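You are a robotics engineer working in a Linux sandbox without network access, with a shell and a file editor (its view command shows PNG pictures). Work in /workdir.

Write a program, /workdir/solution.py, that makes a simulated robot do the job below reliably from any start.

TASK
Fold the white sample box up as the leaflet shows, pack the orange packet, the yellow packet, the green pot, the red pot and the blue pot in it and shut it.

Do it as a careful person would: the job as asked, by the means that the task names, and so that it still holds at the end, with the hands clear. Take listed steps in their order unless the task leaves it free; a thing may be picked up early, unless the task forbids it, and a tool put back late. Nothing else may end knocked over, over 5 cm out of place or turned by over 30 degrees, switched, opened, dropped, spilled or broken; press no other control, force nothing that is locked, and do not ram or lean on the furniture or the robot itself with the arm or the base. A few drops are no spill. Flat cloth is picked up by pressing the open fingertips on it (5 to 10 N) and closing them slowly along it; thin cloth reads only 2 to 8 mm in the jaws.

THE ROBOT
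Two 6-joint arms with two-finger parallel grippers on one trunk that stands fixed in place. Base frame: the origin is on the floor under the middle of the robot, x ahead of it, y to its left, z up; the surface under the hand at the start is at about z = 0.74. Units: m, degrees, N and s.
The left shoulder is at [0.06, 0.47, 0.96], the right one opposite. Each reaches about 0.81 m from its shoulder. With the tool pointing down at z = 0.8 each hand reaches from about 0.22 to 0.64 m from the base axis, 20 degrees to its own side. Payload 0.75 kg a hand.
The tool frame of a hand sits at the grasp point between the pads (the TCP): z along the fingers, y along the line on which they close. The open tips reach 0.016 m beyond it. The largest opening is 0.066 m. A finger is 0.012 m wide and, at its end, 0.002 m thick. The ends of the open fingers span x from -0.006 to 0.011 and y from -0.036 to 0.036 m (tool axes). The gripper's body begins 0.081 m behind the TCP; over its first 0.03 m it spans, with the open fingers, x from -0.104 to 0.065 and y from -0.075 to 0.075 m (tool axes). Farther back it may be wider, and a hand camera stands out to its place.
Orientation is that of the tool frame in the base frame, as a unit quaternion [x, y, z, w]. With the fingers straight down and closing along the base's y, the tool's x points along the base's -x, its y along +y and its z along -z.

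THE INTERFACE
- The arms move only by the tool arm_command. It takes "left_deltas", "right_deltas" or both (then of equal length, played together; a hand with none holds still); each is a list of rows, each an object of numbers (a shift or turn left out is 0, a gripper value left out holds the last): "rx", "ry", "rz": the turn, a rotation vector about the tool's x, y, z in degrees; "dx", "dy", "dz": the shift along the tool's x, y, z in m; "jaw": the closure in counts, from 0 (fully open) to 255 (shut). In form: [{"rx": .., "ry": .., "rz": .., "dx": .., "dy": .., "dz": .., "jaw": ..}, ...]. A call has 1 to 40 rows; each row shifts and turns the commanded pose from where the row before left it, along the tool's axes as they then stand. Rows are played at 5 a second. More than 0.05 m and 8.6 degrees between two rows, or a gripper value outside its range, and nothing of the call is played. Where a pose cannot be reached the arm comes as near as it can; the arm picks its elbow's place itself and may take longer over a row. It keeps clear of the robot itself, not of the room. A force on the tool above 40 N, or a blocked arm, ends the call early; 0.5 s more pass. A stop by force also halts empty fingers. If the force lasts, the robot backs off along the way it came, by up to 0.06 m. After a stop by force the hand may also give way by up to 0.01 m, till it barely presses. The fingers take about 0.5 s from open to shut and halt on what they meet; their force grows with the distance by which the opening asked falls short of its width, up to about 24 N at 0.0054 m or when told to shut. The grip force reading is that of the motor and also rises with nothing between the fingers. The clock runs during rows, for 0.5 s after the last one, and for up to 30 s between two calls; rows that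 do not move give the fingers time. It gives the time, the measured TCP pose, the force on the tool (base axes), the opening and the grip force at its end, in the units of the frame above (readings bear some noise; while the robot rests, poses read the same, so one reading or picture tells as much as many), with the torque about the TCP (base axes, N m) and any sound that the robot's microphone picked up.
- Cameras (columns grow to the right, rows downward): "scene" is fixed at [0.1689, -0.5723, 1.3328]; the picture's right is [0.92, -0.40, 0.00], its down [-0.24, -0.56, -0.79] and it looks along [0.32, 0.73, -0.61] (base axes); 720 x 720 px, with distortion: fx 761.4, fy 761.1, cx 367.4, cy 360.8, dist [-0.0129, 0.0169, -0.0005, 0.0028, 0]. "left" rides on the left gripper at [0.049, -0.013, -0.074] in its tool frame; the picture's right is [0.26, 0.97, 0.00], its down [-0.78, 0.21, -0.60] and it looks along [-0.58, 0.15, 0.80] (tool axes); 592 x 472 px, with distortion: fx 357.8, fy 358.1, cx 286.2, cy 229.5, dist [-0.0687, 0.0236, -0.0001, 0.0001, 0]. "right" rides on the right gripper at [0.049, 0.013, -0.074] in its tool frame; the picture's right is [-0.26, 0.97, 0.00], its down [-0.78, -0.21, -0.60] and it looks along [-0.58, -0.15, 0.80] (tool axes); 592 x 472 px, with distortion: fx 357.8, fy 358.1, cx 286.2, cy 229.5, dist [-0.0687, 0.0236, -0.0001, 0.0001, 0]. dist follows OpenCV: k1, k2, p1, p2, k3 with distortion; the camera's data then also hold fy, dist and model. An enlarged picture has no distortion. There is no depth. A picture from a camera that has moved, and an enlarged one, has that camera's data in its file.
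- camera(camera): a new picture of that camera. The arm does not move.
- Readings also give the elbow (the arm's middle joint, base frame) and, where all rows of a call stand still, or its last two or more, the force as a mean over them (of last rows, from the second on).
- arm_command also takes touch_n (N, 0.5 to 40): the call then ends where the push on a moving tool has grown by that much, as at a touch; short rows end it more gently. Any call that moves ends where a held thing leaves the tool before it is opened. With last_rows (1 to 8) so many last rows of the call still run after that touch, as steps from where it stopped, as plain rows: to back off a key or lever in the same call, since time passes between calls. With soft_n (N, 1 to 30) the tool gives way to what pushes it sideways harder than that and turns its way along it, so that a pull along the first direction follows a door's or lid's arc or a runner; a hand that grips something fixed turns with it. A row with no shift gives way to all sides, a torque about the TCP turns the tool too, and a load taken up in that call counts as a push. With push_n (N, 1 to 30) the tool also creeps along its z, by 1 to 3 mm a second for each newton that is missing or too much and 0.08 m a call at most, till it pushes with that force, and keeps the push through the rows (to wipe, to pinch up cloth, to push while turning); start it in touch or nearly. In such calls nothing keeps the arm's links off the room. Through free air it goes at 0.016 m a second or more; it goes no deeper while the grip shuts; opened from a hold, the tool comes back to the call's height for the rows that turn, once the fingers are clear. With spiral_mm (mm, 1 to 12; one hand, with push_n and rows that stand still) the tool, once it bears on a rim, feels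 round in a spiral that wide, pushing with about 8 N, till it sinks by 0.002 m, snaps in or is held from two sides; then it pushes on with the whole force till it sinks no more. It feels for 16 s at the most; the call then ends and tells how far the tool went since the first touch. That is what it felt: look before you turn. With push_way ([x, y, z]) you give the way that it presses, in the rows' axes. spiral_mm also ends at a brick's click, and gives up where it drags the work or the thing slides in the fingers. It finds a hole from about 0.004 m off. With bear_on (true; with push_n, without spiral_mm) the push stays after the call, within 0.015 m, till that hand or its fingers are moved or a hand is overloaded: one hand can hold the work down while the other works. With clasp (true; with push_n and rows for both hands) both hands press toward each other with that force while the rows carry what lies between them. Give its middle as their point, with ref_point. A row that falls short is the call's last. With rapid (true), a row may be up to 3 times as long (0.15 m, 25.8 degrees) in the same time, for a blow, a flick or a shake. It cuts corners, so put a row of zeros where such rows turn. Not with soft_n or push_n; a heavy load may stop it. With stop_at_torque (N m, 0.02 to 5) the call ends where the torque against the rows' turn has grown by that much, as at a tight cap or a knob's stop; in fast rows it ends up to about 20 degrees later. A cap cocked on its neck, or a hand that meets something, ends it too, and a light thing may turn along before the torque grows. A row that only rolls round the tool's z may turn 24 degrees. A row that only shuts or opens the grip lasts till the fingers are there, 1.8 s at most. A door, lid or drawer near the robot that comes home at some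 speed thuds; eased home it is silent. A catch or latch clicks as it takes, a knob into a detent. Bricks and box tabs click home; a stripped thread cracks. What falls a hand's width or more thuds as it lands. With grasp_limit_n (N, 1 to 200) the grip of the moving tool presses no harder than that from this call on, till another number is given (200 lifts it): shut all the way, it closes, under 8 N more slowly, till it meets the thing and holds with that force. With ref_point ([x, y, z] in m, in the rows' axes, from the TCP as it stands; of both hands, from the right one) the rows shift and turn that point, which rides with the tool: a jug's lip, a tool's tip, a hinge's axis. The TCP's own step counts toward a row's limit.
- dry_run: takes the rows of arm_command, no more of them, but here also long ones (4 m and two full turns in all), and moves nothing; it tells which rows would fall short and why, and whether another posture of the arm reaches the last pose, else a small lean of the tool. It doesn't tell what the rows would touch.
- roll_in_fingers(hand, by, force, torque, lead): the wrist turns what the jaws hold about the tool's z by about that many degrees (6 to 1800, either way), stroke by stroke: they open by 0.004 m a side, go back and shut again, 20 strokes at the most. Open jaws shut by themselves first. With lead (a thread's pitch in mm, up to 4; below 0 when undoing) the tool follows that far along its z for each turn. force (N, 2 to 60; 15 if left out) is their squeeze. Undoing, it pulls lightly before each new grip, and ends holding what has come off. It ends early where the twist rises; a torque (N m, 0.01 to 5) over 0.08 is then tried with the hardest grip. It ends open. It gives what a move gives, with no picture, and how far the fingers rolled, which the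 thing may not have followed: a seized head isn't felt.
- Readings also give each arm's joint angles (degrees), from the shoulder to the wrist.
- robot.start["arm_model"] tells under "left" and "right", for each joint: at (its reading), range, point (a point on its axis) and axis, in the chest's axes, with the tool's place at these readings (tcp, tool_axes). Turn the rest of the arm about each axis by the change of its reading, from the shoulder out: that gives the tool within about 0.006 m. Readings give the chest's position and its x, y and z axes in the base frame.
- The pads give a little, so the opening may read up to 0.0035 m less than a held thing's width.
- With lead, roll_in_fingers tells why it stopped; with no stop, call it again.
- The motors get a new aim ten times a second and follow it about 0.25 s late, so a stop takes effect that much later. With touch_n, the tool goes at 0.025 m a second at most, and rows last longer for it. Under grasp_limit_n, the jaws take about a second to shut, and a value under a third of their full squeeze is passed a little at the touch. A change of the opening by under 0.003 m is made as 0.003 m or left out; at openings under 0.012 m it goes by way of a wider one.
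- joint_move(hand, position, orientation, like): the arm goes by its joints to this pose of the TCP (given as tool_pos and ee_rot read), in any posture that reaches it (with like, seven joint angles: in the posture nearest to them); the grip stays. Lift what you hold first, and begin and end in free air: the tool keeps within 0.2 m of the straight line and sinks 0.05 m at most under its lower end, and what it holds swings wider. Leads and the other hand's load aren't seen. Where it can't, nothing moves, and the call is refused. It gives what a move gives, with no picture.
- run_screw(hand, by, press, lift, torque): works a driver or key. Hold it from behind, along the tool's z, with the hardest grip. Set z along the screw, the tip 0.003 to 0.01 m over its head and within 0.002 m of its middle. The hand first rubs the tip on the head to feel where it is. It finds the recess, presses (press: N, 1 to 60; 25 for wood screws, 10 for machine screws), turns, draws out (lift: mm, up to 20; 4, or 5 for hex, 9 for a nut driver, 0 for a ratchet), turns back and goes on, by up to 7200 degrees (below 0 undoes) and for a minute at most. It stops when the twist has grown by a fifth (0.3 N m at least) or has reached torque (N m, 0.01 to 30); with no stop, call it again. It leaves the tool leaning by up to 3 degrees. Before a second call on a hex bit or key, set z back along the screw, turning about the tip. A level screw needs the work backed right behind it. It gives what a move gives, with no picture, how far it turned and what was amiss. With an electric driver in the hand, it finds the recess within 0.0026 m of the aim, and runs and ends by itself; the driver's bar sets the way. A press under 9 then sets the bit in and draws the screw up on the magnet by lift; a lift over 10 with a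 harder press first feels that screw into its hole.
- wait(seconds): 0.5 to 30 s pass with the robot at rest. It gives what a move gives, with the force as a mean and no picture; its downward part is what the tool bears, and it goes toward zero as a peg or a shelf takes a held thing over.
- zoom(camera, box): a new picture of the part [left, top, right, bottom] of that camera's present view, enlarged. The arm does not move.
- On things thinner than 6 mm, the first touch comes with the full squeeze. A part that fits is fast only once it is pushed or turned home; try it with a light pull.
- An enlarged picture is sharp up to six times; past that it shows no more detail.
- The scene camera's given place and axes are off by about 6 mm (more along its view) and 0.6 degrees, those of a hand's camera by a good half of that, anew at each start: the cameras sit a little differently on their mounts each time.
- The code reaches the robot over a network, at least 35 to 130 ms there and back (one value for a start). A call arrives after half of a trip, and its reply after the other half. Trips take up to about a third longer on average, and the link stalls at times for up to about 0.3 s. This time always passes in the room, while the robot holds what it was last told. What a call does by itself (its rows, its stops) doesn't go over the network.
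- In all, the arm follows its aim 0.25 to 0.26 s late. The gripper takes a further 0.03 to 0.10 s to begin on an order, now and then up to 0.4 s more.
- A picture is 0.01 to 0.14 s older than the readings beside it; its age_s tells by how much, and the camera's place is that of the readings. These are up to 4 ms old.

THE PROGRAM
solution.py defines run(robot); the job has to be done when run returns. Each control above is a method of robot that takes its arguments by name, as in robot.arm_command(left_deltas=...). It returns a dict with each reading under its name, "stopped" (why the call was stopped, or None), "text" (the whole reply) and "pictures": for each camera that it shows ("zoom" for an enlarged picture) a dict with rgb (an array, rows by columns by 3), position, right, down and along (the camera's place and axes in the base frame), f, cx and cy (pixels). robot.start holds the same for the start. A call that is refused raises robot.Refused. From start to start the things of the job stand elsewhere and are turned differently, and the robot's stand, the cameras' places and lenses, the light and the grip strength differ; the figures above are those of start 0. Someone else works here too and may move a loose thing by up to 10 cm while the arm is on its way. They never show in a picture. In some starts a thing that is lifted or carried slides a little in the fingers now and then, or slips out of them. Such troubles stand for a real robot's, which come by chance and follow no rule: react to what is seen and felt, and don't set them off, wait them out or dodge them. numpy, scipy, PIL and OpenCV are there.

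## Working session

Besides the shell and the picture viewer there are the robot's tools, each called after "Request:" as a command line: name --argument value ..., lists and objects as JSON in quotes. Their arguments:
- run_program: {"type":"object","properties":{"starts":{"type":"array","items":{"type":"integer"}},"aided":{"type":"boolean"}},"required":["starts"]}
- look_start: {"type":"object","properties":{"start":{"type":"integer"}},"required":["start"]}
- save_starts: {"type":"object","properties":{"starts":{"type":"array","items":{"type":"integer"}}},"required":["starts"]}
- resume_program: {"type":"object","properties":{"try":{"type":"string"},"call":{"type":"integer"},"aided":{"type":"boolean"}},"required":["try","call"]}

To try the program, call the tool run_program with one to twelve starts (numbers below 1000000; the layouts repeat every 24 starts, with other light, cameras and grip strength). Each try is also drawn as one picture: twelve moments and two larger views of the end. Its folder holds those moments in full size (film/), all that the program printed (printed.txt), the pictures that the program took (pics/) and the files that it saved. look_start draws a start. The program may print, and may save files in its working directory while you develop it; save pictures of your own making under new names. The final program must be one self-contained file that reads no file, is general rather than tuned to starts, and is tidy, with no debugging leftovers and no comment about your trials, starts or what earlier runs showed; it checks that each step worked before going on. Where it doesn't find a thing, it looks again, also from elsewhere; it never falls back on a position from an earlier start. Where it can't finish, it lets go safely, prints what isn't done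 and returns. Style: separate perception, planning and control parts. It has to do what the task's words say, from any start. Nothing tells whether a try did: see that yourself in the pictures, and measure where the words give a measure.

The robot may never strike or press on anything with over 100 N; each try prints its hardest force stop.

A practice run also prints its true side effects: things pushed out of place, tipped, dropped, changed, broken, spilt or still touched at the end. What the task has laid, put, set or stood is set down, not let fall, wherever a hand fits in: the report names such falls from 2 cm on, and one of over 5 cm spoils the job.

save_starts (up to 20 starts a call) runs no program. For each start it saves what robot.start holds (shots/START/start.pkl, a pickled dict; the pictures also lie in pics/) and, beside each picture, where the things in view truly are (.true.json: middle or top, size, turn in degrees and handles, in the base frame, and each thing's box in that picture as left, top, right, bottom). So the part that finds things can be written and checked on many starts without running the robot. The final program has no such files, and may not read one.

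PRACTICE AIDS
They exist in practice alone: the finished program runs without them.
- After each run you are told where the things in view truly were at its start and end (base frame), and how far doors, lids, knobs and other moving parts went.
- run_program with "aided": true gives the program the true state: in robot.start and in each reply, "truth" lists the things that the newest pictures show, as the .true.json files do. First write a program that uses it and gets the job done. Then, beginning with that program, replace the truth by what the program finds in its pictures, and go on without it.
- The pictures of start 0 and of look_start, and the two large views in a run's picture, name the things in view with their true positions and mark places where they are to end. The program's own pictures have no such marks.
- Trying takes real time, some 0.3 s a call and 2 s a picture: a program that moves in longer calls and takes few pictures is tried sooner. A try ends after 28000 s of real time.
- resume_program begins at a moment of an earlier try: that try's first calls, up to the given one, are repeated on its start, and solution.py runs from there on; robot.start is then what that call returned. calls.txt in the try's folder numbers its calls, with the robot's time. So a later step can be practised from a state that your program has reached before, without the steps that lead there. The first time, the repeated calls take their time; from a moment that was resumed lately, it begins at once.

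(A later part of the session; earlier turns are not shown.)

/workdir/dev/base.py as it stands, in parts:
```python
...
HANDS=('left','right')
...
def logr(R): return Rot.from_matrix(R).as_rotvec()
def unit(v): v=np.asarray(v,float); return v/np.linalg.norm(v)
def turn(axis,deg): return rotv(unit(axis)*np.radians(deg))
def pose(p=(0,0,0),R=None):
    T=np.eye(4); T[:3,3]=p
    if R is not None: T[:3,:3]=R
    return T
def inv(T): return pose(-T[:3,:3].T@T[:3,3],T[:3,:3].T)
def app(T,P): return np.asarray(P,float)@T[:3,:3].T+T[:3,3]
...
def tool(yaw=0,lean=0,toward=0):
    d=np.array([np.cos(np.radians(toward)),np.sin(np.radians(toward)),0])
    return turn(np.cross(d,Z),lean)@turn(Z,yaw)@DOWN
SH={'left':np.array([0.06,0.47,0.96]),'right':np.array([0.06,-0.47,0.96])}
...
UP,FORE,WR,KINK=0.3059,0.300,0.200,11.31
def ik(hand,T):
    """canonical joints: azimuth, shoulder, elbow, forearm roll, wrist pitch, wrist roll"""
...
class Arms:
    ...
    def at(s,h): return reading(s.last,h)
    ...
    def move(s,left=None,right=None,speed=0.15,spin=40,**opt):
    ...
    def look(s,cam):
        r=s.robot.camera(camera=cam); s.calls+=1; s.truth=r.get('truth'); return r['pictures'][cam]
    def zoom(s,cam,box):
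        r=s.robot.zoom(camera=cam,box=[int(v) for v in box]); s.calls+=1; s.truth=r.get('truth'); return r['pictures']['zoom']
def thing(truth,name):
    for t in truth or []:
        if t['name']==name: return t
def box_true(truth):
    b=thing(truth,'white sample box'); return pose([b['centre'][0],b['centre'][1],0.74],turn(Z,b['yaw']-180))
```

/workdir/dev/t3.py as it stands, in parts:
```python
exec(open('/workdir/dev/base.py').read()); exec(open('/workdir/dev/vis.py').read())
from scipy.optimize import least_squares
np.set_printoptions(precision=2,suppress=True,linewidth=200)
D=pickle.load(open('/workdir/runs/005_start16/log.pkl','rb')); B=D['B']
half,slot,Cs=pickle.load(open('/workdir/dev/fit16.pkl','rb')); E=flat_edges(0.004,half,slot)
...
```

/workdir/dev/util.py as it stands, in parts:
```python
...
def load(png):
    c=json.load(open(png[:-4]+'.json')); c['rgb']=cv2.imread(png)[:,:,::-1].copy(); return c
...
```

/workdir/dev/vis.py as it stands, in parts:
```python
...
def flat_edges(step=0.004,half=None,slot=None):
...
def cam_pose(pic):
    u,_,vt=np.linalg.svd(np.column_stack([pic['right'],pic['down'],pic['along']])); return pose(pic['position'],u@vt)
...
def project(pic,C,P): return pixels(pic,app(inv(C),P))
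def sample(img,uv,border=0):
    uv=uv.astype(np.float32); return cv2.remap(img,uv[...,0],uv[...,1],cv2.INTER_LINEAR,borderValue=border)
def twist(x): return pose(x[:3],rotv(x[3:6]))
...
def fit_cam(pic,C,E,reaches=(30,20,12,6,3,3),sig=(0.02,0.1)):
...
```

```bash
cd /workdir; python3 - <<'E'
import re
s=open('dev/vis.py').read()
s=re.sub(r"HALF=.*\n","HALF=np.array([(0,183.4),(38.5,183.4),(40.5,186.4),(72,186.4),(74,183.4),(96.3,183.4),(99.3,132),(102.8,131.5),(103,85),(101.5,80),(105,80),(105,139),(138,139),(148.2,118.6),(148.1,80),(150,80),(150,-80),(148.1,-80),(148.2,-113.6),(138,-134),(105,-134),(105,-80),(101.9,-80),(101.9,-130.5),(98.5,-130.5),(98.5,-136.1),(105.2,-137.6),(113.1,-142.7),(121.1,-151.4),(129.2,-163.7),(137.4,-180.1),(137.4,-260.8),(98.5,-276.4),(97.8,-282.8),(92.9,-282.7),(80.9,-322.6),(0,-322.6)])/1000\n",s,1)
s=re.sub(r"SLOT=.*\n","SLOT=np.array([(37.5,77.3),(37.5,72.8),(75,72.8),(75,77.3),(37.5,77.3)])/1000\n",s,1)
open('dev/vis.py','w').write(s)
E
cat > dev/cal.py <<'E'
from scipy.optimize import least_squares
LINK_TO_TOOL=np.array([[0,0,1.],[0,1,0],[-1,0,0]])
def fk(hand,q):
    R=turn(Z,q[0])@turn(Y,q[1]); p=SH[hand]+R@[0.06,0,0.3]; R=R@turn(Y,q[2]-90); p=p+R@[FORE,0,0]
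    R=R@turn(X,q[3])@turn(Y,q[4])@turn(X,q[5]); return pose(p+R@[WR,0,0],R@LINK_TO_TOOL)
def joints(r,h):
    return np.array(r[h+'_joint angles'])[[0,1,3,4,5,6]]*([-1,1,1,-1,1,-1] if h=='left' else 1)
def warp(h,q,x): return pose(x[12:15])@fk(h,q+x[:6])@inv(fk(h,q))
def planar(b): return pose([b[0],b[1],0.74],turn(Z,b[2]))
class Rig(Arms):
    """commands and readings in the true frame"""
    def __init__(s,robot,state=None):
        super().__init__(robot); s.x={h:np.zeros(15) for h in HANDS}; s.views=[]; s.B=None; s.truth=robot.start.get('truth')
        if state: s.__dict__.update(pickle.load(open(state,'rb')))
    def save(s,name):
        pickle.dump({k:v for k,v in s.__dict__.items() if k not in('robot','last')},open(name+'.pkl','wb')); print('saved',name,'call',s.calls)
    def true(s,h): return warp(h,joints(s.last,h),s.x[h])@s.at(h)
    def aim(s,h):
        k=ik(h,s.cmd[h]); return warp(h,k[0] if k else joints(s.last,h),s.x[h])@s.cmd[h]
    def order(s,h,T):
        k=ik(h,pose(-s.x[h][12:15])@T)
        if k is None: raise Exception('out of reach %s %s'%(h,T[:3,3]))
        return inv(warp(h,k[0]-s.x[h][:6],s.x[h]))@T
    def go(s,left=None,right=None,**opt):
        w={h:[s.order(h,T) if isinstance(T,np.ndarray) else T for T in (v if isinstance(v,list) else [v])] for h,v in (('left',left),('right',right)) if v is not None}
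        return s.move(**w,**opt)
    def settle(s,h,T,tol=0.001,tries=4):
        C=T.copy()
        for k in range(tries):
            e=T[:3,3]-s.true(h)[:3,3]
            if np.linalg.norm(e)<tol: break
            C[:3,3]+=e*(0.9 if k==0 else 0.7); s.go(**{h:[C,None]})
        return T[:3,3]-s.true(h)[:3,3]
    def cam(s,h,pic): return warp(h,joints(s.last,h),s.x[h])@cam_pose(pic)@twist(s.x[h][6:12])
    def sight(s,h):
        pic=s.look(h); F=fit_cam(pic,inv(s.B)@s.cam(h,pic),flat_edges(),sig=(0.05,0.2))
        good=F['ok'].sum()>80 and (abs(F['r'])<1).sum()>0.75*F['vis'].sum()
        if good: s.views.append(dict(h=h,q=joints(s.last,h),Cr=cam_pose(pic),C=F['C'],L=np.linalg.inv(np.linalg.cholesky(np.linalg.inv(F['H']*10)+np.diag([0.0003**2]*3+[0.001**2]*3)))))
        return good
    def calibrate(s):
        sig=np.r_[[.5,.5,.5,2,2,2],[.003]*3,[.006]*3,[.003]*3]; b0=np.array([*s.B[:2,3],np.degrees(np.arctan2(s.B[1,0],s.B[0,0]))])
        def f(v):
            x={'left':v[:15]*sig,'right':v[15:30]*sig}; B=planar(b0+v[30:]*[.05,.05,10]); out=[v]
            for w in s.views:
                D=inv(B@w['C'])@warp(w['h'],w['q'],x[w['h']])@w['Cr']@twist(x[w['h']][6:12]); out.append(w['L']@np.r_[D[:3,3],logr(D[:3,:3])])
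            return np.concatenate(out)
        r=least_squares(f,np.zeros(33)); v=r.x; s.x={'left':v[:15]*sig,'right':v[15:30]*sig}; s.B=planar(b0+v[30:]*[.05,.05,10])
        return r.cost
    def angles(s):
        return ' '.join('%s=%.0f'%(SHORT.get(t['name'][17:],t['name'][17:]),t['now']) for t in s.last.get('truth',[]) if 'now' in t and 'white' in t['name'])
    def say(s,tag,h):
        T=inv(s.B)@s.true(h); b=thing(s.last.get('truth'),'white sample box')
        print(tag,'tip',(app(T,[0.0025,0,0.016])*1000).round(1),'lag',((s.aim(h)[:3,3]-s.true(h)[:3,3])*1000).round(0),'F',s.last[h+'_contact_force'],'w',s.last[h+'_grip_width'],s.last['stopped'] or '',s.angles(),(b['centre'],b['yaw'],b['tilt']) if b else '')
SHORT={'left side':'SF','right side':'SN','left front ear':'EFF','right front ear':'ENF','left back ear':'EFB','right back ear':'ENB','front wall':'FW','wall top':'WT','inner wall':'IW','back wall':'BW','lid':'LID','lid flap':'FL','left lid wing':'WF','right lid wing':'WN'}
PARK={'left':pose([0.33,0.40,1.03],tool(-10)),'right':pose([0.33,-0.38,1.03],tool(10))}
def survey(a):
    for h in HANDS:
        sg=1 if h=='left' else -1
        c=app(a.B,[0,0.03 if h=='left' else -0.17,0]); az=np.degrees(np.arctan2(*(c[:2]-SH[h][:2])[::-1]))
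        for yaw,lean,tow,z in ((0,0,0,0.95),(-70,10,0,0.90),(-30,30,70,0.86),(40,30,-70,0.88),(80,10,0,0.86),(0,35,0,0.92),(10,-15,0,0.84)):
            R=tool(az+sg*yaw,lean,az+sg*tow); look=R@np.array([-.58,0,.8]); look[2]=min(look[2],-0.6)
            p=c+look*(z-0.74)/look[2]; p[0]=np.clip(p[0],0.28,0.45); T=pose(p,R)
            while (ik(h,T) or (0,1))[1]>0.585: T[:2,3]-=0.01*unit(p[:2]-SH[h][:2])
            a.move(**{h:[T,None]})
            if a.sight(h) and len(a.views)%2: a.calibrate()
        a.move(**{h:PARK[h]})
    print('cal',len(a.views),a.calibrate(),a.B[:2,3],np.degrees(np.arctan2(a.B[1,0],a.B[0,0])))
    for h in HANDS: print(h,a.x[h][:6].round(2),(a.x[h][6:]*1000).round(1))
def tipat(B,p,R,off=(0.0025,0,0.016)):
    """tool pose with the fingertip at p (mm, box frame), R in the box frame"""
    return B@pose(np.asarray(p)/1000,R)@pose(-np.asarray(off))
np.set_printoptions(suppress=True,linewidth=200,precision=3)
E
cat > dev/mk.sh <<'E'
#!/bin/bash
cd /workdir/dev; cat base.py vis.py cal.py $1 > ../solution.py; cat >> ../solution.py <<'EE'

_run=run
def run(robot):
    import sys, traceback
    out=sys.stdout; sys.stdout=open('out.txt','w')
    try: _run(robot)
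    except Exception: traceback.print_exc(file=sys.stdout)
    sys.stdout.close(); sys.stdout=out
EE
python3 -m py_compile ../solution.py
E
chmod +x dev/mk.sh
cat > dev/e2.py <<'E'
def run(robot):
    a=Rig(robot); a.B=box_true(robot.start['truth'])
    a.move(left=PARK['left'],right=PARK['right']); survey(a); a.save('cal')
    sc=a.look('scene'); C=cam_pose(sc); shots=[]
    # finger shape
    for R,jaw in ((tool(-100),0),(tool(-10),0),(tool(-100),255)):
        T=pose([0.40,0.12,0.86],R); a.go(left=[T,jaw,None,None]); a.settle('left',T)
        uv=project(sc,C,app(a.true('left'),[0,0,-0.06])); shots.append((a.zoom('scene',[uv[0]-110,uv[1]-110,uv[0]+110,uv[1]+110]),a.true('left')))
    pickle.dump(shots,open('shots.pkl','wb'))
    # touch the floor
    R=tool(-40); T=tipat(a.B,[0,60,20],R); a.go(left=[T,None]); a.settle('left',T); a.say('above','left')
    for z in (10,6,3,0,-3,-6,-10,-15,-20,-25):
        a.go(left=[tipat(a.B,[0,60,z],R),None]); a.say('z%d'%z,'left')
    for u in (5,10,20,30):
        a.go(left=[tipat(a.B,[u,60,-25],R),None]); a.say('u%d'%u,'left')
    a.go(left=[tipat(a.B,[0,60,-10],R),None]); a.say('back','left')
    for v in (55,50,40):
        a.go(left=[tipat(a.B,[0,v,-10],R),None]); a.say('v%d'%v,'left')
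    a.go(left=[tipat(a.B,[0,40,30],R),None]); a.say('up','left')
E
dev/mk.sh e2.py
```

```text
<stdin>:3: DeprecationWarning: 'count' is passed as positional argument
<stdin>:4: DeprecationWarning: 'count' is passed as positional argument
```

Request:
run_program --starts '[6]' --aided true

```text
start 6: the program ran to its end; ended at 83 s after 60 calls; force stops 0; side effects: none; picture: runs/006_start6/film.png
truly, at the start (base frame, m): white sample box middle [0.389, 0.011, 0.741], turned -177.0 degrees; orange packet middle [0.598, -0.048, 0.75], turned -99.0 degrees; white sample box inside top [0.389, 0.01, 0.743], turned -177.0 degrees; yellow packet middle [0.607, -0.196, 0.75], turned -97.0 degrees; green pot middle [0.554, 0.194, 0.75], turned -89.0 degrees; red pot middle [0.6, 0.108, 0.75], turned -102.0 degrees; blue pot middle [0.596, 0.031, 0.75], turned -80.0 degrees; white sample box wall top middle [0.382, 0.144, 0.741], turned to -0.0 degrees (shut 90.0, open 0.0); white sample box inner wall middle [0.38, 0.171, 0.741], turned to 0.0 degrees (shut 90.0, open 0.0); white sample box front wall middle [0.383, 0.117, 0.741], turned to -0.0 degrees (shut 90.0, open 0.0); white sample box right front ear middle [0.258, 0.112, 0.741], turned to -0.0 degrees (shut 90.0, open 0.0); white sample box back wall middle [0.395, -0.094, 0.741], turned to -0.0 degrees (shut 90.0, open 0.0); white sample box right back ear middle [0.27, -0.101, 0.741], turned to 0.0 degrees (shut 90.0, open 0.0); white sample box lid middle [0.401, -0.195, 0.741], turned to 0.0 degrees (shut 90.0, open 0.0); white sample box right lid wing middle [0.286, -0.204, 0.741], turned to 0.0 degrees (shut 90.0, open 0.0); white sample box right side middle [0.264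, 0.004, 0.741], turned to 0.0 degrees (shut 90.0, open 0.0)
truly, at the end (base frame, m): white sample box middle [0.404, -0.005, 0.742], turned -177.0 degrees; orange packet middle [0.598, -0.048, 0.75], turned -99.0 degrees; white sample box inside top [0.404, -0.007, 0.743], turned -177.0 degrees; yellow packet middle [0.607, -0.196, 0.75], turned -97.0 degrees; green pot middle [0.554, 0.194, 0.75], turned -89.0 degrees; red pot middle [0.6, 0.108, 0.75], turned -102.0 degrees; blue pot middle [0.596, 0.031, 0.75], turned -80.0 degrees; white sample box front wall middle [0.397, 0.101, 0.742], turned to 0.0 degrees (shut 90.0, open 0.0); white sample box wall top middle [0.396, 0.128, 0.742], turned to -0.0 degrees (shut 90.0, open 0.0); white sample box inner wall middle [0.394, 0.155, 0.742], turned to -0.0 degrees (shut 90.0, open 0.0); white sample box right front ear middle [0.272, 0.095, 0.742], turned to 0.0 degrees (shut 90.0, open 0.0); white sample box right side middle [0.278, -0.013, 0.742], turned to 0.0 degrees (shut 90.0, open 0.0); white sample box left front ear middle [0.523, 0.11, 0.742], turned to 0.0 degrees (shut 90.0, open 0.0); white sample box left side middle [0.529, 0.003, 0.742], turned to 0.1 degrees (shut 90.0, open 0.0); white sample box back wall middle [0.41, -0.111, 0.742], turned to -0.0 degrees (shut 90.0, open 0.0); white sample box right back ear middle [0.285, -0.118, 0.742], turned to 0.0 degrees (shut 90.0, open 0.0)
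truly, parts that move: white sample box wall top turns from 90 (shut) to 0 (open) degrees: -0 at the start, -0 to -0 on the way, -0 at the end; white sample box inner wall turns from 90 (shut) to 0 (open) degrees: 0 at the start, 0 to 0 on the way, -0 at the end; white sample box front wall turns from 90 (shut) to 0 (open) degrees: -0 at the start, -0 to 0.1 on the way, 0 at the end; white sample box right front ear turns from 90 (shut) to 0 (open) degrees: -0 at the start, -0 to -0 on the way, 0 at the end; white sample box back wall turns from 90 (shut) to 0 (open) degrees: -0 at the start, -0 to -0 on the way, -0 at the end; white sample box right back ear turns from 90 (shut) to 0 (open) degrees: 0 at the start, 0 to 0 on the way, 0 at the end; white sample box lid turns from 90 (shut) to 0 (open) degrees: 0 at the start, 0 to 0 on the way, 0 at the end; white sample box right lid wing turns from 90 (shut) to 0 (open) degrees: 0 at the start, 0 to 0 on the way, 0 at the end
```

```bash
cd /workdir; cat runs/006_start6/out.txt | sed 's/WT=.*(/(/; s/FW=.*(/(/'; python3 - <<'E'
exec(open('/workdir/dev/base.py').read()); exec(open('/workdir/dev/vis.py').read())
S=pickle.load(open('runs/006_start6/shots.pkl','rb'))
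ims=[]
for p,T in S:
    im=(255*(p['rgb'][:,:,::-1]/255.)**0.55).astype(np.uint8).copy()
    for P in ([0,0,0],[0,0,0.016],[0,0,-0.081]): cv2.circle(im,tuple(project(p,cam_pose(p),app(T,P)).round().astype(int)),3,(0,0,255),-1)
    ims.append(im)
cv2.imwrite('a.jpg',np.hstack(ims))
E
```

```text
cal 14 68.30387967114929 [0.393 0.014] 3.653664256540474
left [-0.8   0.19 -0.32  3.85 -0.08 -1.04] [-3.3  0.2 -5.6  1.2 -3.1 -1.9 -0.8 -2.8 -0.4]
right [ 0.44  0.16 -0.08 -1.14 -1.41 -1.34] [-1.7 -0.   1.1 -1.2 -1.6 -2.1  0.8  2.8  0.7]
saved cal call 31
above tip [ 0.  60.7 20. ] lag [ 1. -1. -3.] F [-2.7, 3.7, 1.8] w 0.0  ([0.389, 0.011, 0.741], -177.0, 0)
z10 tip [ 0.6 59.9 14.2] lag [-1.  0. -4.] F [-2.8, 2.1, 1.6] w 0.0  ([0.389, 0.011, 0.741], -177.0, 0)
z6 tip [ 1.2 58.9 10.3] lag [-1.  1. -4.] F [-0.9, 2.3, 2.0] w 0.0  ([0.389, 0.011, 0.741], -177.0, 0)
z3 tip [ 1.  59.2  6.7] lag [-1.  1. -4.] F [-1.9, 1.9, 1.9] w 0.0  ([0.389, 0.011, 0.741], -177.0, 0)
z0 tip [ 1.2 59.   5.3] lag [-1.  1. -5.] F [-1.3, 1.5, 1.7] w 0.0  ([0.389, 0.011, 0.741], -177.0, 0)
z-3 tip [ 1.  59.3  2.8] lag [-1.  1. -6.] F [-2.8, 3.9, 4.6] w 0.0  ([0.389, 0.011, 0.741], -177.0, 0)
z-6 tip [ 1.2 59.   2.8] lag [-1.  1. -9.] F [-2.6, 3.6, 9.2] w 0.0  ([0.389, 0.011, 0.741], -177.0, 0)
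z-10 tip [ 1.7 57.7  2.8] lag [ -2.   2. -13.] F [-3.4, 5.2, 15.0] w 0.0  ([0.39, 0.01, 0.742], -177.0, 0)
z-15 tip [ 2.9 57.1  2.8] lag [ -3.   3. -18.] F [-6.9, 8.2, 19.8] w 0.0  ([0.391, 0.009, 0.741], -177.0, 0)
z-20 tip [ 4.4 54.5  2.8] lag [ -5.   5. -23.] F [-8.8, 11.1, 25.5] w 0.0  ([0.392, 0.007, 0.741], -177.0, 0)
z-25 tip [ 5.3 53.6  2.9] lag [ -5.   6. -28.] F [-10.0, 11.4, 28.9] w 0.0  ([0.393, 0.006, 0.741], -177.0, 0)
u5 tip [ 8.6 49.7  2.9] lag [ -4.  10. -28.] F [-10.7, 11.8, 29.2] w 0.0  ([0.396, 0.002, 0.741], -177.0, 0)
u10 tip [10.7 47.2  2.8] lag [ -1.  12. -28.] F [-10.4, 10.4, 29.4] w 0.0  ([0.399, 0.0, 0.741], -177.0, 0)
u20 tip [14.7 43.4  2.8] lag [  5.  16. -28.] F [-12.8, 9.4, 27.9] w 0.0  ([0.402, -0.004, 0.741], -177.0, 0)
u30 tip [20.9 38.9  2.9] lag [  8.  21. -28.] F [-12.7, 9.3, 28.1] w 0.0  ([0.409, -0.008, 0.741], -178.0, 0)
back tip [11.9 51.4  3.2] lag [-12.   7. -13.] F [6.3, -5.5, 10.9] w 0.0  ([0.401, 0.003, 0.741], -177.0, 0)
v55 tip [11.7 51.4  3.2] lag [-12.   2. -13.] F [-1.5, 3.4, 12.1] w 0.0  ([0.401, 0.003, 0.741], -177.0, 0)
v50 tip [11.9 51.1  2.8] lag [-12.  -2. -13.] F [-5.6, 9.0, 17.4] w 0.0  ([0.401, 0.003, 0.741], -177.0, 0)
v40 tip [14.3 43.1  2.8] lag [-14.  -4. -13.] F [-5.6, 9.9, 15.3] w 0.0  ([0.404, -0.005, 0.741], -177.0, 0)
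up tip [-0.5 41.3 18.2] lag [ 0. -1. 12.] F [3.2, -3.9, -2.7] w 0.0  ([0.404, -0.005, 0.742], -177.0, 0)
```

View /workdir/a.jpg

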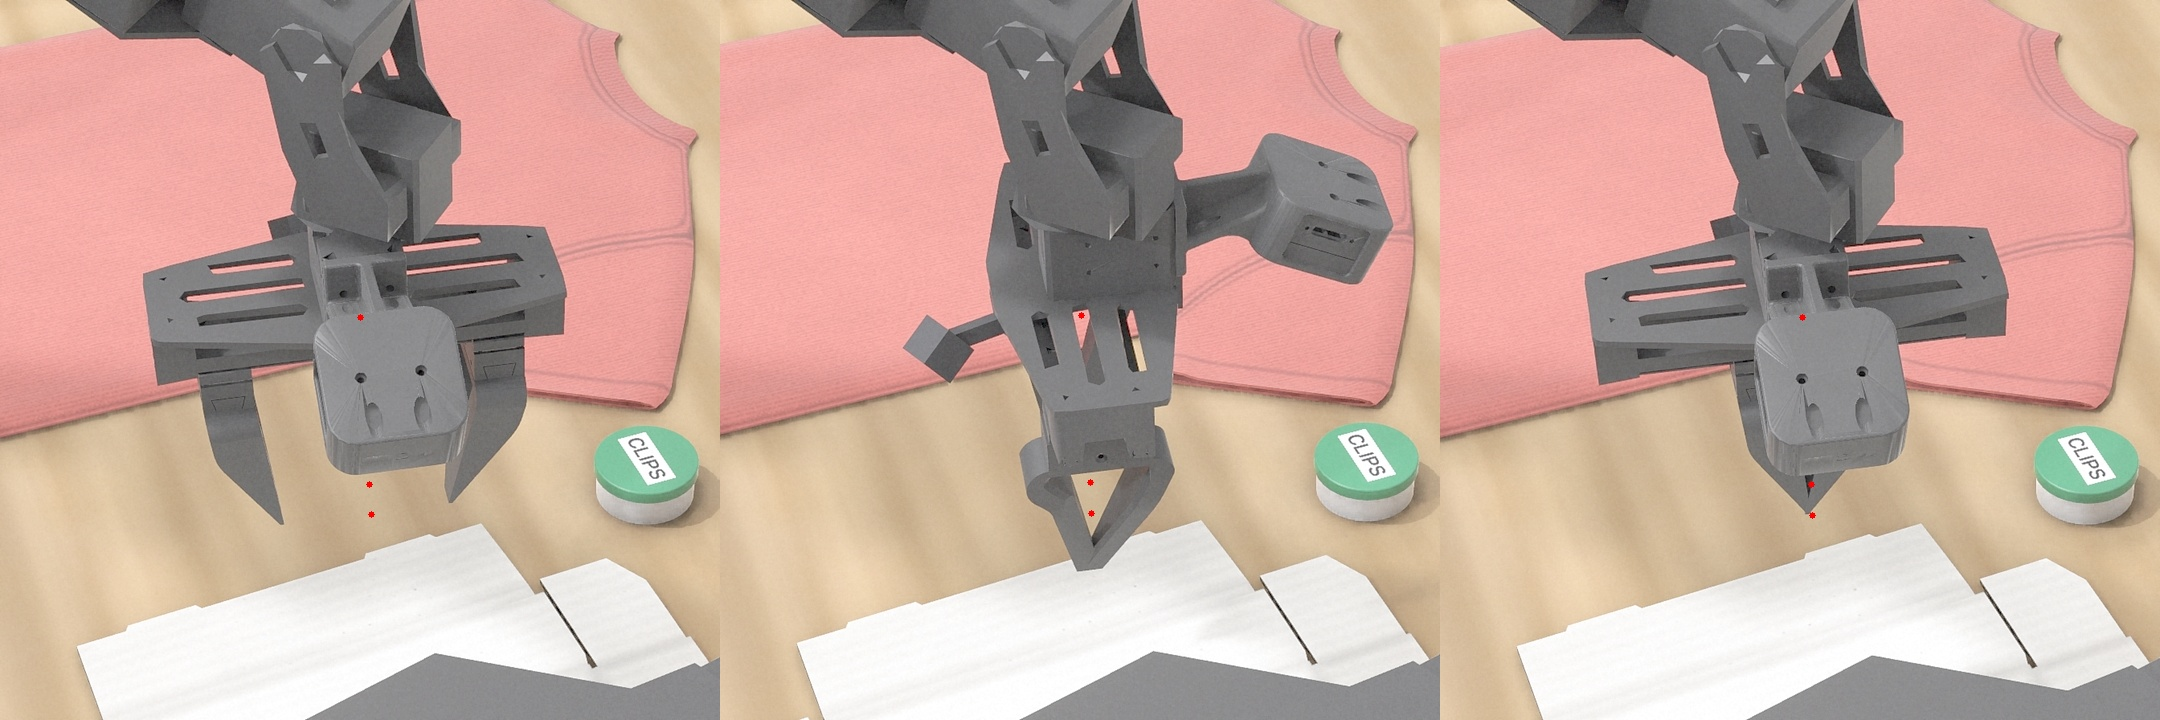

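```bash
cd /workdir; cat >> dev/cal.py <<'E'
def jaw(mm): return int(round(np.clip(255*(1-mm/66),0,255)))
def snap(a,name,cams=('scene',),at=(0,0,0),half=0.2):
    for c in cams:
        if c=='scene':
            sc=a.sc if hasattr(a,'sc') else a.look('scene'); a.sc=sc; C=cam_pose(sc); P=app(a.B,np.asarray(at)/1000); uv=project(sc,C,P); r=half*sc['f']/np.linalg.norm(P-C[:3,3])
            p=a.zoom('scene',np.clip([uv[0]-r,uv[1]-r,uv[0]+r,uv[1]+r],0,720))
        else: p=a.look(c)
        a.nsnap=getattr(a,'nsnap',0)+1
        cv2.imwrite('s%03d_%s_%s.jpg'%(a.nsnap,name,c),p['rgb'][:,:,::-1])
E
cat > dev/sheet.py <<'E'
import sys,glob,cv2,numpy as np,os
d=sorted(glob.glob('/workdir/runs/*'),key=os.path.getmtime)[-1] if len(sys.argv)<2 or sys.argv[1]=='-' else glob.glob('/workdir/runs/'+sys.argv[1]+'*')[0]
pat=sys.argv[2] if len(sys.argv)>2 else ''; S=int(sys.argv[3]) if len(sys.argv)>3 else 400
import re
fs=[f for f in sorted(glob.glob(d+'/s[0-9]*.jpg')) if re.search(pat,os.path.basename(f))]
ims=[]
for f in fs:
    im=cv2.imread(f); k=S/max(im.shape[:2]); im=cv2.resize(im,None,fx=k,fy=k,interpolation=cv2.INTER_AREA); o=np.zeros((S,S,3),np.uint8); o[:im.shape[0],:im.shape[1]]=im[:S,:S]
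    cv2.putText(o,os.path.basename(f)[1:-4],(3,14),0,0.45,(0,0,255),1); ims.append(o)
n=min(len(ims),1600//S)
if ims:
    ims+=[ims[0]*0]*(-len(ims)%n); cv2.imwrite('/workdir/a.jpg',np.vstack([np.hstack(ims[i:i+n]) for i in range(0,len(ims),n)]))
print(d,len(fs))
if len(sys.argv)<=2 or len(sys.argv)>4: print(open(d+'/out.txt').read())
E
python3 - <<'E'
s=open('/workdir/dev/cal.py').read()
s=s.replace("if 'now' in t and 'white' in t['name'])","if 'now' in t and 'white' in t['name'] and abs(t['now'])>0.7)")
open('/workdir/dev/cal.py','w').write(s)
E
cat > dev/e3.py <<'E'
def run(robot):
    a=Rig(robot,'/workdir/runs/006_start6/cal.pkl'); h='left'; a.look('scene')
    def P(u,z,roll,w): return tipat(a.B,[u,0,z],turn(Y,roll)@tool(-90),(0.0025,w/2000,0.016))
    T=P(-88,15,-2.6,66); a.go(left=[P(-88,80,0,66),T,None]); a.settle(h,T); a.say('hover',h)
    a.go(left=[P(-88,-8,-2.6,66),None],speed=0.05); a.say('down',h); snap(a,'down',('scene','left'),(-100,0,0),0.14)
    a.go(left=[jaw(58),None,None]); a.say('close',h)
    for roll,w in ((5,58),(12,55),(20,55),(30,52),(40,49),(50,45)):
        a.go(left=[P(-88-(62-w)*0.5,-8,roll,w),jaw(w),None],spin=20); a.say('roll%d'%roll,h)
        if roll in (12,30,50): snap(a,'r%d'%roll,('scene','left'),(-100,0,0),0.14)
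    a.go(left=[0,None,None]); a.say('open',h)
    a.go(left=[P(-80,60,50,66),None]); a.say('away',h); snap(a,'away',('scene','left'),(-100,0,0),0.14)
    a.last=robot.wait(seconds=10); a.calls+=1; a.say('10s',h)
    a.save('end')
E
dev/mk.sh e3.py
```

```text
(no output)
```

Request:
resume_program --try "006_start6" --call 31 --aided true

```text
start 6: the program ran to its end; ended at 81 s after 28 calls; force stops 0; side effects: none; picture: runs/007_start6/film.png
truly, at the start (base frame, m): white sample box middle [0.389, 0.011, 0.741], turned -177.0 degrees; orange packet middle [0.598, -0.048, 0.75], turned -99.0 degrees; white sample box inside top [0.389, 0.01, 0.743], turned -177.0 degrees; yellow packet middle [0.607, -0.196, 0.75], turned -97.0 degrees; green pot middle [0.554, 0.194, 0.75], turned -89.0 degrees; red pot middle [0.6, 0.108, 0.75], turned -102.0 degrees; blue pot middle [0.596, 0.031, 0.75], turned -80.0 degrees; white sample box wall top middle [0.382, 0.144, 0.741], turned to -0.0 degrees (shut 90.0, open 0.0); white sample box inner wall middle [0.38, 0.171, 0.741], turned to 0.0 degrees (shut 90.0, open 0.0); white sample box front wall middle [0.383, 0.117, 0.741], turned to -0.0 degrees (shut 90.0, open 0.0); white sample box right front ear middle [0.258, 0.112, 0.741], turned to -0.0 degrees (shut 90.0, open 0.0); white sample box back wall middle [0.395, -0.094, 0.741], turned to -0.0 degrees (shut 90.0, open 0.0); white sample box right back ear middle [0.27, -0.101, 0.741], turned to 0.0 degrees (shut 90.0, open 0.0); white sample box lid middle [0.401, -0.195, 0.741], turned to 0.0 degrees (shut 90.0, open 0.0); white sample box right lid wing middle [0.286, -0.204, 0.741], turned to 0.0 degrees (shut 90.0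, open 0.0); white sample box right side middle [0.264, 0.004, 0.741], turned to 0.0 degrees (shut 90.0, open 0.0)
truly, at the end (base frame, m): white sample box middle [0.389, 0.009, 0.742], turned -176.0 degrees; yellow packet middle [0.607, -0.196, 0.75], turned -97.0 degrees; green pot middle [0.554, 0.194, 0.75], turned -89.0 degrees; red pot middle [0.6, 0.108, 0.75], turned -102.0 degrees; white sample box right side middle [0.264, 0.0, 0.742], turned to 1.1 degrees (shut 90.0, open 0.0); white sample box right front ear middle [0.257, 0.107, 0.742], turned to 0.0 degrees (shut 90.0, open 0.0); white sample box right back ear middle [0.272, -0.105, 0.742], turned to 0.0 degrees (shut 90.0, open 0.0); white sample box front wall middle [0.382, 0.114, 0.742], turned to 0.0 degrees (shut 90.0, open 0.0); white sample box back wall middle [0.397, -0.097, 0.742], turned to -0.0 degrees (shut 90.0, open 0.0); white sample box wall top middle [0.38, 0.142, 0.742], turned to 0.0 degrees (shut 90.0, open 0.0); white sample box inner wall middle [0.378, 0.169, 0.742], turned to 0.0 degrees (shut 90.0, open 0.0); white sample box right lid wing middle [0.289, -0.208, 0.742], turned to 0.0 degrees (shut 90.0, open 0.0); white sample box left side middle [0.515, 0.018, 0.742], turned to 0.0 degrees (shut 90.0, open 0.0); white sample box lid middle [0.404, -0.197, 0.741], turned to 0.0 degrees (shut 90.0, open 0.0); white sample box left front ear middle [0.507, 0.125, 0.742], turned to 0.0 degrees (shut 90.0, open 0.0); upright grey clip middle [0.425, -0.41, 0.753], turned -90.0 degrees
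truly, parts that move: white sample box wall top turns from 90 (shut) to 0 (open) degrees: -0 at the start, -0 to -0 on the way, 0 at the end; white sample box inner wall turns from 90 (shut) to 0 (open) degrees: 0 at the start, 0 to 0 on the way, 0 at the end; white sample box front wall turns from 90 (shut) to 0 (open) degrees: -0 at the start, -0 to -0 on the way, 0 at the end; white sample box right front ear turns from 90 (shut) to 0 (open) degrees: -0 at the start, -0 to -0 on the way, 0 at the end; white sample box back wall turns from 90 (shut) to 0 (open) degrees: -0 at the start, -0 to -0 on the way, -0 at the end; white sample box right back ear turns from 90 (shut) to 0 (open) degrees: 0 at the start, 0 to 0 on the way, 0 at the end; white sample box lid turns from 90 (shut) to 0 (open) degrees: 0 at the start, 0 to 0 on the way, 0 at the end; white sample box right lid wing turns from 90 (shut) to 0 (open) degrees: 0 at the start, 0 to 0 on the way, 0 at the end
```

```bash
cd /workdir; python3 dev/sheet.py
```

```text
/workdir/runs/007_start6 10
hover tip [-121.8    2.2    9.9] lag [-3. -1.  2.] F [0.4, 1.5, 0.5] w 0.066   ([0.389, 0.011, 0.741], -177.0, 0)
down tip [-121.2    0.8    0.9] lag [  0.  -1. -10.] F [-6.0, 13.8, 18.8] w 0.066   ([0.389, 0.011, 0.742], -177.0, 0)
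close tip [-121.4   -0.5    1. ] lag [  1.   1. -10.] F [-5.3, 11.8, 16.8] w 0.0588   ([0.388, 0.01, 0.741], -177.0, 0)
roll5 tip [-119.3   -4.7    4.9] lag [  0.   5. -10.] F [-5.7, 8.2, 12.4] w 0.0573  SN=1 ([0.389, 0.008, 0.741], -176.0, 0)
roll12 tip [-117.3   -4.8    8.1] lag [ -1.   5. -10.] F [-4.1, 7.3, 12.9] w 0.0537  SN=1 ([0.389, 0.008, 0.741], -176.0, 0)
roll20 tip [-116.3   -4.6   11.7] lag [ -1.   4. -10.] F [-3.6, 4.8, 9.5] w 0.0537  SN=1 ([0.389, 0.008, 0.741], -176.0, 0)
roll30 tip [-114.    -4.7   16.5] lag [ -2.   4. -12.] F [-3.6, 3.8, 10.7] w 0.0534  SN=1 ([0.389, 0.008, 0.741], -176.0, 0)
roll40 tip [-109.7   -4.4   19.2] lag [ -4.   4. -12.] F [-4.3, 5.8, 11.2] w 0.0483  SN=1 ([0.389, 0.008, 0.741], -176.0, 0)
roll50 tip [-108.7   -4.4   20.4] lag [ -1.   4. -13.] F [-3.7, 6.2, 10.9] w 0.0483  SN=1 ([0.389, 0.008, 0.741], -176.0, 0)
open tip [-113.1   -5.4   26.1] lag [  3.   6. -18.] F [-4.3, 4.6, 16.6] w 0.0639  SN=1 ([0.39, 0.007, 0.741], -176.0, 0)
away tip [-111.     3.2   68.5] lag [11. -2. 16.] F [3.4, -4.2, -2.9] w 0.066  SN=1 ([0.389, 0.009, 0.742], -176.0, 0)
10s tip [-110.5    2.7   71.7] lag [11. -2. 12.] F [2.3, -3.0, -1.7] w 0.066  SN=1 ([0.389, 0.009, 0.742], -176.0, 0)
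saved end call 59
```

View /workdir/a.jpg

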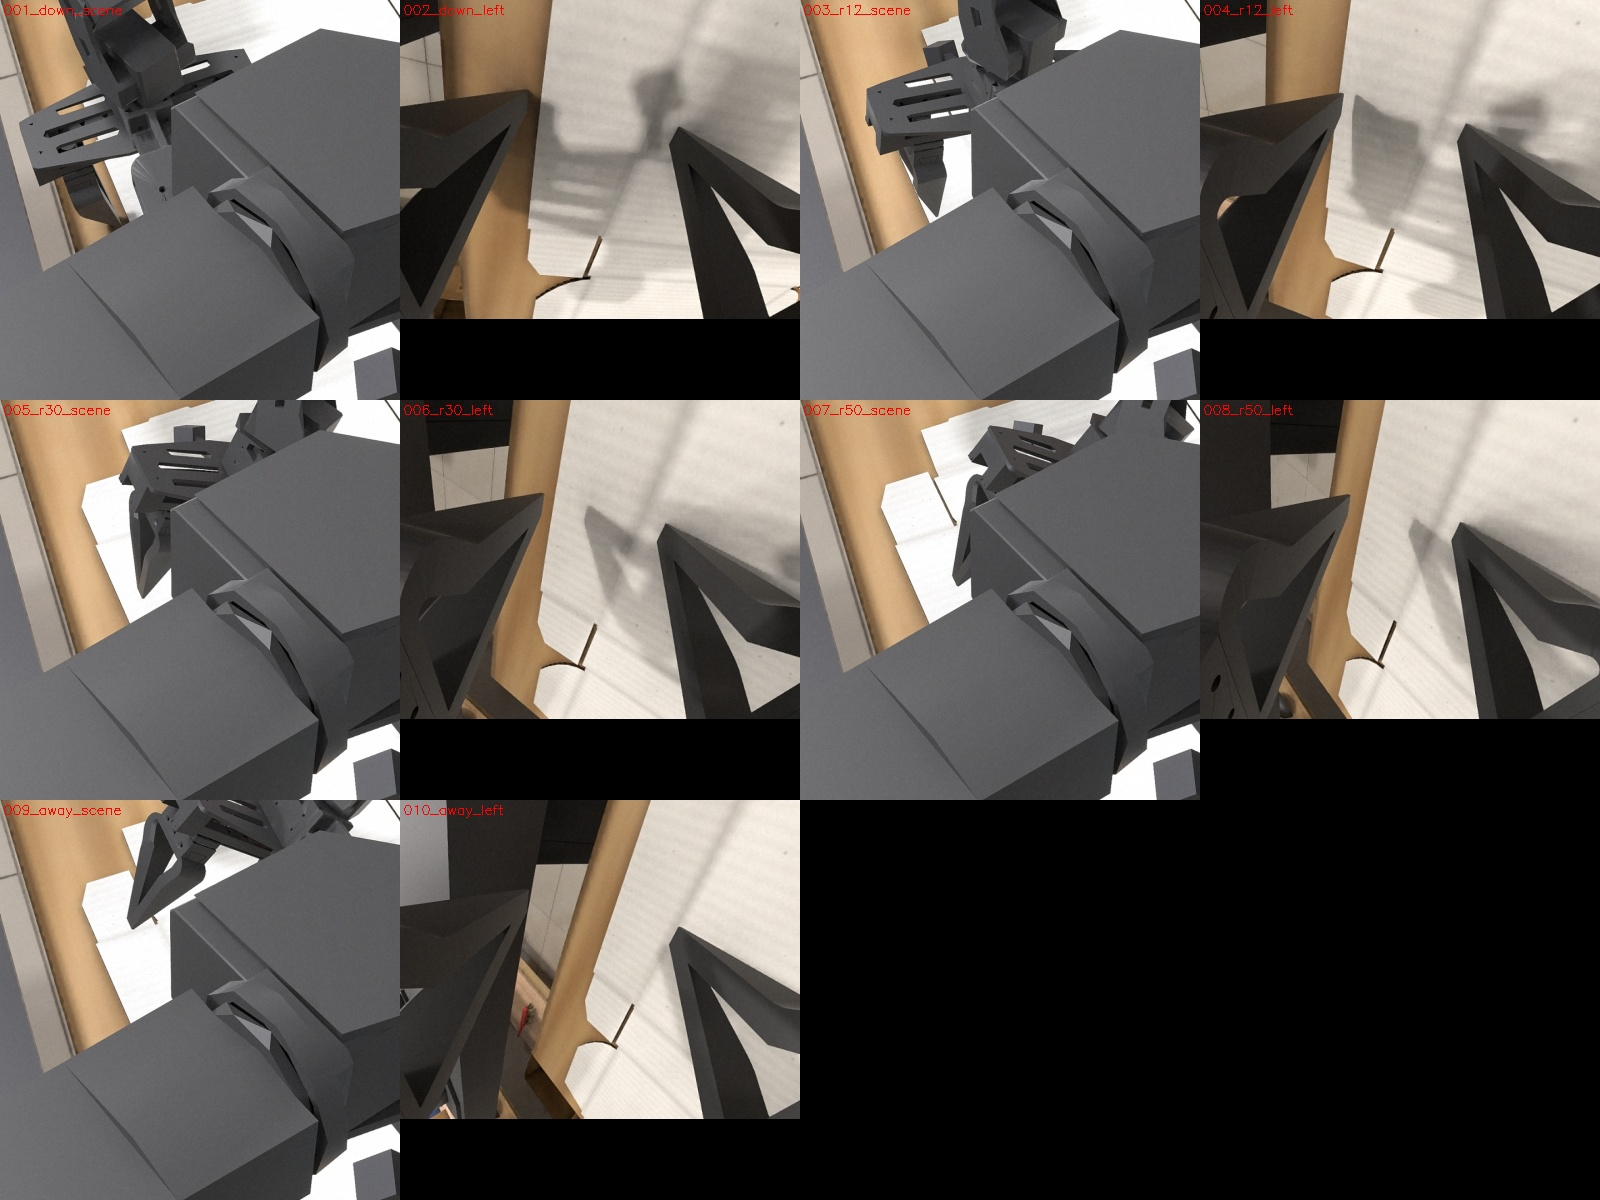

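```bash
cd /workdir; cat > dev/e4.py <<'E'
def run(robot):
    a=Rig(robot,'/workdir/runs/006_start6/cal.pkl'); shots=[]
    tip=np.array([0.37,0.0,0.83])
    # right camera looks along +y and down at the left fingers
    R=tool(90,5,90); Tr=pose([0.36,-0.15,0.845],R); a.go(right=[Tr,None])
    for yaw,w in ((-90,66),(-90,30),(-90,0),(0,0),(0,66)):
        T=pose(tip,tool(yaw,0,0) if yaw else tool(0)); a.go(left=[T,jaw(w),None,None,None]); 
        p=a.look('right'); C=a.cam('right',p); uv=project(p,C,app(a.true('left'),[0,0,-0.03]))
        z=a.zoom('right',[uv[0]-120,uv[1]-120,uv[0]+120,uv[1]+120]); shots.append((z,inv(a.true('left'))@C,a.last['left_grip_width']))
    a.go(right=PARK['right']); a.go(left=[pose([0.36,0.03,0.80],tool(-90)),None]); own=[]
    for j in (0,32,64,96,128,160,192,224,255):
        a.move(left=[j,None,None,None]); p=a.look('left'); own.append((p,a.last['left_grip_width'],inv(a.true('left'))@a.cam('left',p))); print(j,a.last['left_grip_width'])
    pickle.dump((shots,own),open('shots.pkl','wb'))
E
dev/mk.sh e4.py; cat > dev/t4.py <<'E'
exec(open('/workdir/dev/base.py').read()); exec(open('/workdir/dev/vis.py').read())
import glob
S,own=pickle.load(open(sorted(glob.glob('/workdir/runs/*/shots.pkl'))[-1],'rb')); ims=[]
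j,i=np.meshgrid(np.arange(400),np.arange(480))
for k,(p,C,w) in enumerate(S):
    if k==1: continue
    a=(j-200)/4000; b=(i-380)/4000
    P=np.stack([0*a,a,b],-1) if k<3 else np.stack([a,0*a-w/2,b],-1)
    im=sample(p['rgb'],project(p,C,P))[:,:,::-1]; im=(255*(im/255.)**0.55).astype(np.uint8).copy(); print(k,w,C[:3,3])
    for t in range(-50,51,10): cv2.line(im,(200+4*t,0),(200+4*t,480),(0,200,0) if t else (0,0,255),1)
    for t in range(-90,21,10): cv2.line(im,(0,380+4*t),(400,380+4*t),(0,200,0) if t else (0,0,255),1)
    ims.append(im)
cv2.imwrite('/workdir/a.png',np.hstack(ims))
E
```

```text
(no output)
```

Request:
resume_program --try "006_start6" --call 31

```text
start 6: the program ran to its end; ended at 55 s after 4 calls; force stops 0; side effects: none; picture: runs/008_start6/film.png
truly, at the start (base frame, m): white sample box middle [0.389, 0.011, 0.741], turned -177.0 degrees; orange packet middle [0.598, -0.048, 0.75], turned -99.0 degrees; white sample box inside top [0.389, 0.01, 0.743], turned -177.0 degrees; yellow packet middle [0.607, -0.196, 0.75], turned -97.0 degrees; green pot middle [0.554, 0.194, 0.75], turned -89.0 degrees; red pot middle [0.6, 0.108, 0.75], turned -102.0 degrees; blue pot middle [0.596, 0.031, 0.75], turned -80.0 degrees; white sample box wall top middle [0.382, 0.144, 0.741], turned to -0.0 degrees (shut 90.0, open 0.0); white sample box inner wall middle [0.38, 0.171, 0.741], turned to 0.0 degrees (shut 90.0, open 0.0); white sample box front wall middle [0.383, 0.117, 0.741], turned to -0.0 degrees (shut 90.0, open 0.0); white sample box right front ear middle [0.258, 0.112, 0.741], turned to -0.0 degrees (shut 90.0, open 0.0); white sample box back wall middle [0.395, -0.094, 0.741], turned to -0.0 degrees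 (shut 90.0, open 0.0); white sample box right back ear middle [0.27, -0.101, 0.741], turned to 0.0 degrees (shut 90.0, open 0.0); white sample box lid middle [0.401, -0.195, 0.741], turned to 0.0 degrees (shut 90.0, open 0.0); white sample box right lid wing middle [0.286, -0.204, 0.741], turned to 0.0 degrees (shut 90.0, open 0.0); white sample box right side middle [0.264, 0.004, 0.741], turned to 0.0 degrees (shut 90.0, open 0.0)
truly, at the end (base frame, m): white sample box middle [0.389, 0.011, 0.741], turned -177.0 degrees; orange packet middle [0.598, -0.048, 0.75], turned -99.0 degrees; white sample box inside top [0.389, 0.01, 0.743], turned -177.0 degrees; yellow packet middle [0.607, -0.196, 0.75], turned -97.0 degrees; green pot middle [0.554, 0.194, 0.75], turned -89.0 degrees; red pot middle [0.6, 0.108, 0.75], turned -102.0 degrees; blue pot middle [0.596, 0.031, 0.75], turned -80.0 degrees; white sample box lid middle [0.401, -0.195, 0.741], turned to 0.0 degrees (shut 90.0, open 0.0); white sample box right lid wing middle [0.286, -0.204, 0.741], turned to 0.0 degrees (shut 90.0, open 0.0); white sample box back wall middle [0.395, -0.094, 0.741], turned to -0.0 degrees (shut 90.0, open 0.0); white sample box front wall middle [0.383, 0.117, 0.741], turned to -0.0 degrees (shut 90.0, open 0.0); white sample box lid flap middle [0.406, -0.29, 0.741], turned to 0.0 degrees (shut 90.0, open 0.0); white sample box left side middle [0.515, 0.018, 0.741], turned to 0.0 degrees (shut 90.0, open 0.0); white sample box wall top middle [0.382, 0.144, 0.741], turned to -0.0 degrees (shut 90.0, open 0.0); white sample box right back ear middle [0.27, -0.101, 0.741], turned to 0.0 degrees (shut 90.0, open 0.0); white sample box left lid wing middle [0.516, -0.191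, 0.741], turned to 0.0 degrees (shut 90.0, open 0.0)
truly, parts that move: white sample box wall top turns from 90 (shut) to 0 (open) degrees: -0 at the start, -0 to -0 on the way, -0 at the end; white sample box inner wall turns from 90 (shut) to 0 (open) degrees: 0 at the start, 0 to 0 on the way, 0 at the end; white sample box front wall turns from 90 (shut) to 0 (open) degrees: -0 at the start, -0 to -0 on the way, -0 at the end; white sample box right front ear turns from 90 (shut) to 0 (open) degrees: -0 at the start, -0 to -0 on the way, -0 at the end; white sample box back wall turns from 90 (shut) to 0 (open) degrees: -0 at the start, -0 to -0 on the way, -0 at the end; white sample box right back ear turns from 90 (shut) to 0 (open) degrees: 0 at the start, 0 to 0 on the way, 0 at the end; white sample box lid turns from 90 (shut) to 0 (open) degrees: 0 at the start, 0 to 0 on the way, 0 at the end; white sample box right lid wing turns from 90 (shut) to 0 (open) degrees: 0 at the start, 0 to 0 on the way, 0 at the end
```

```bash
cd /workdir; cat runs/008*/out.txt; python3 dev/t4.py
```

```text
Traceback (most recent call last):
  File "solution.py", line 231, in run
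    try: _run(robot)
         ~~~~^^^^^^^
  File "solution.py", line 221, in run
    z=a.zoom('right',[uv[0]-120,uv[1]-120,uv[0]+120,uv[1]+120]); shots.append((z,inv(a.true('left'))@C,a.last['left_grip_width']))
  File "solution.py", line 71, in zoom
    r=s.robot.zoom(camera=cam,box=[int(v) for v in box]); s.calls+=1; s.truth=r.get('truth'); return r['pictures']['zoom']
Refused: 667 is not a number from 0 to 472Traceback (most recent call last):
  File "/workdir/dev/t4.py", line 3, in <module>
    S,own=pickle.load(open(sorted(glob.glob('/workdir/runs/*/shots.pkl'))[-1],'rb')); ims=[]
    ^^^^^
ValueError: too many values to unpack (expected 2)
```

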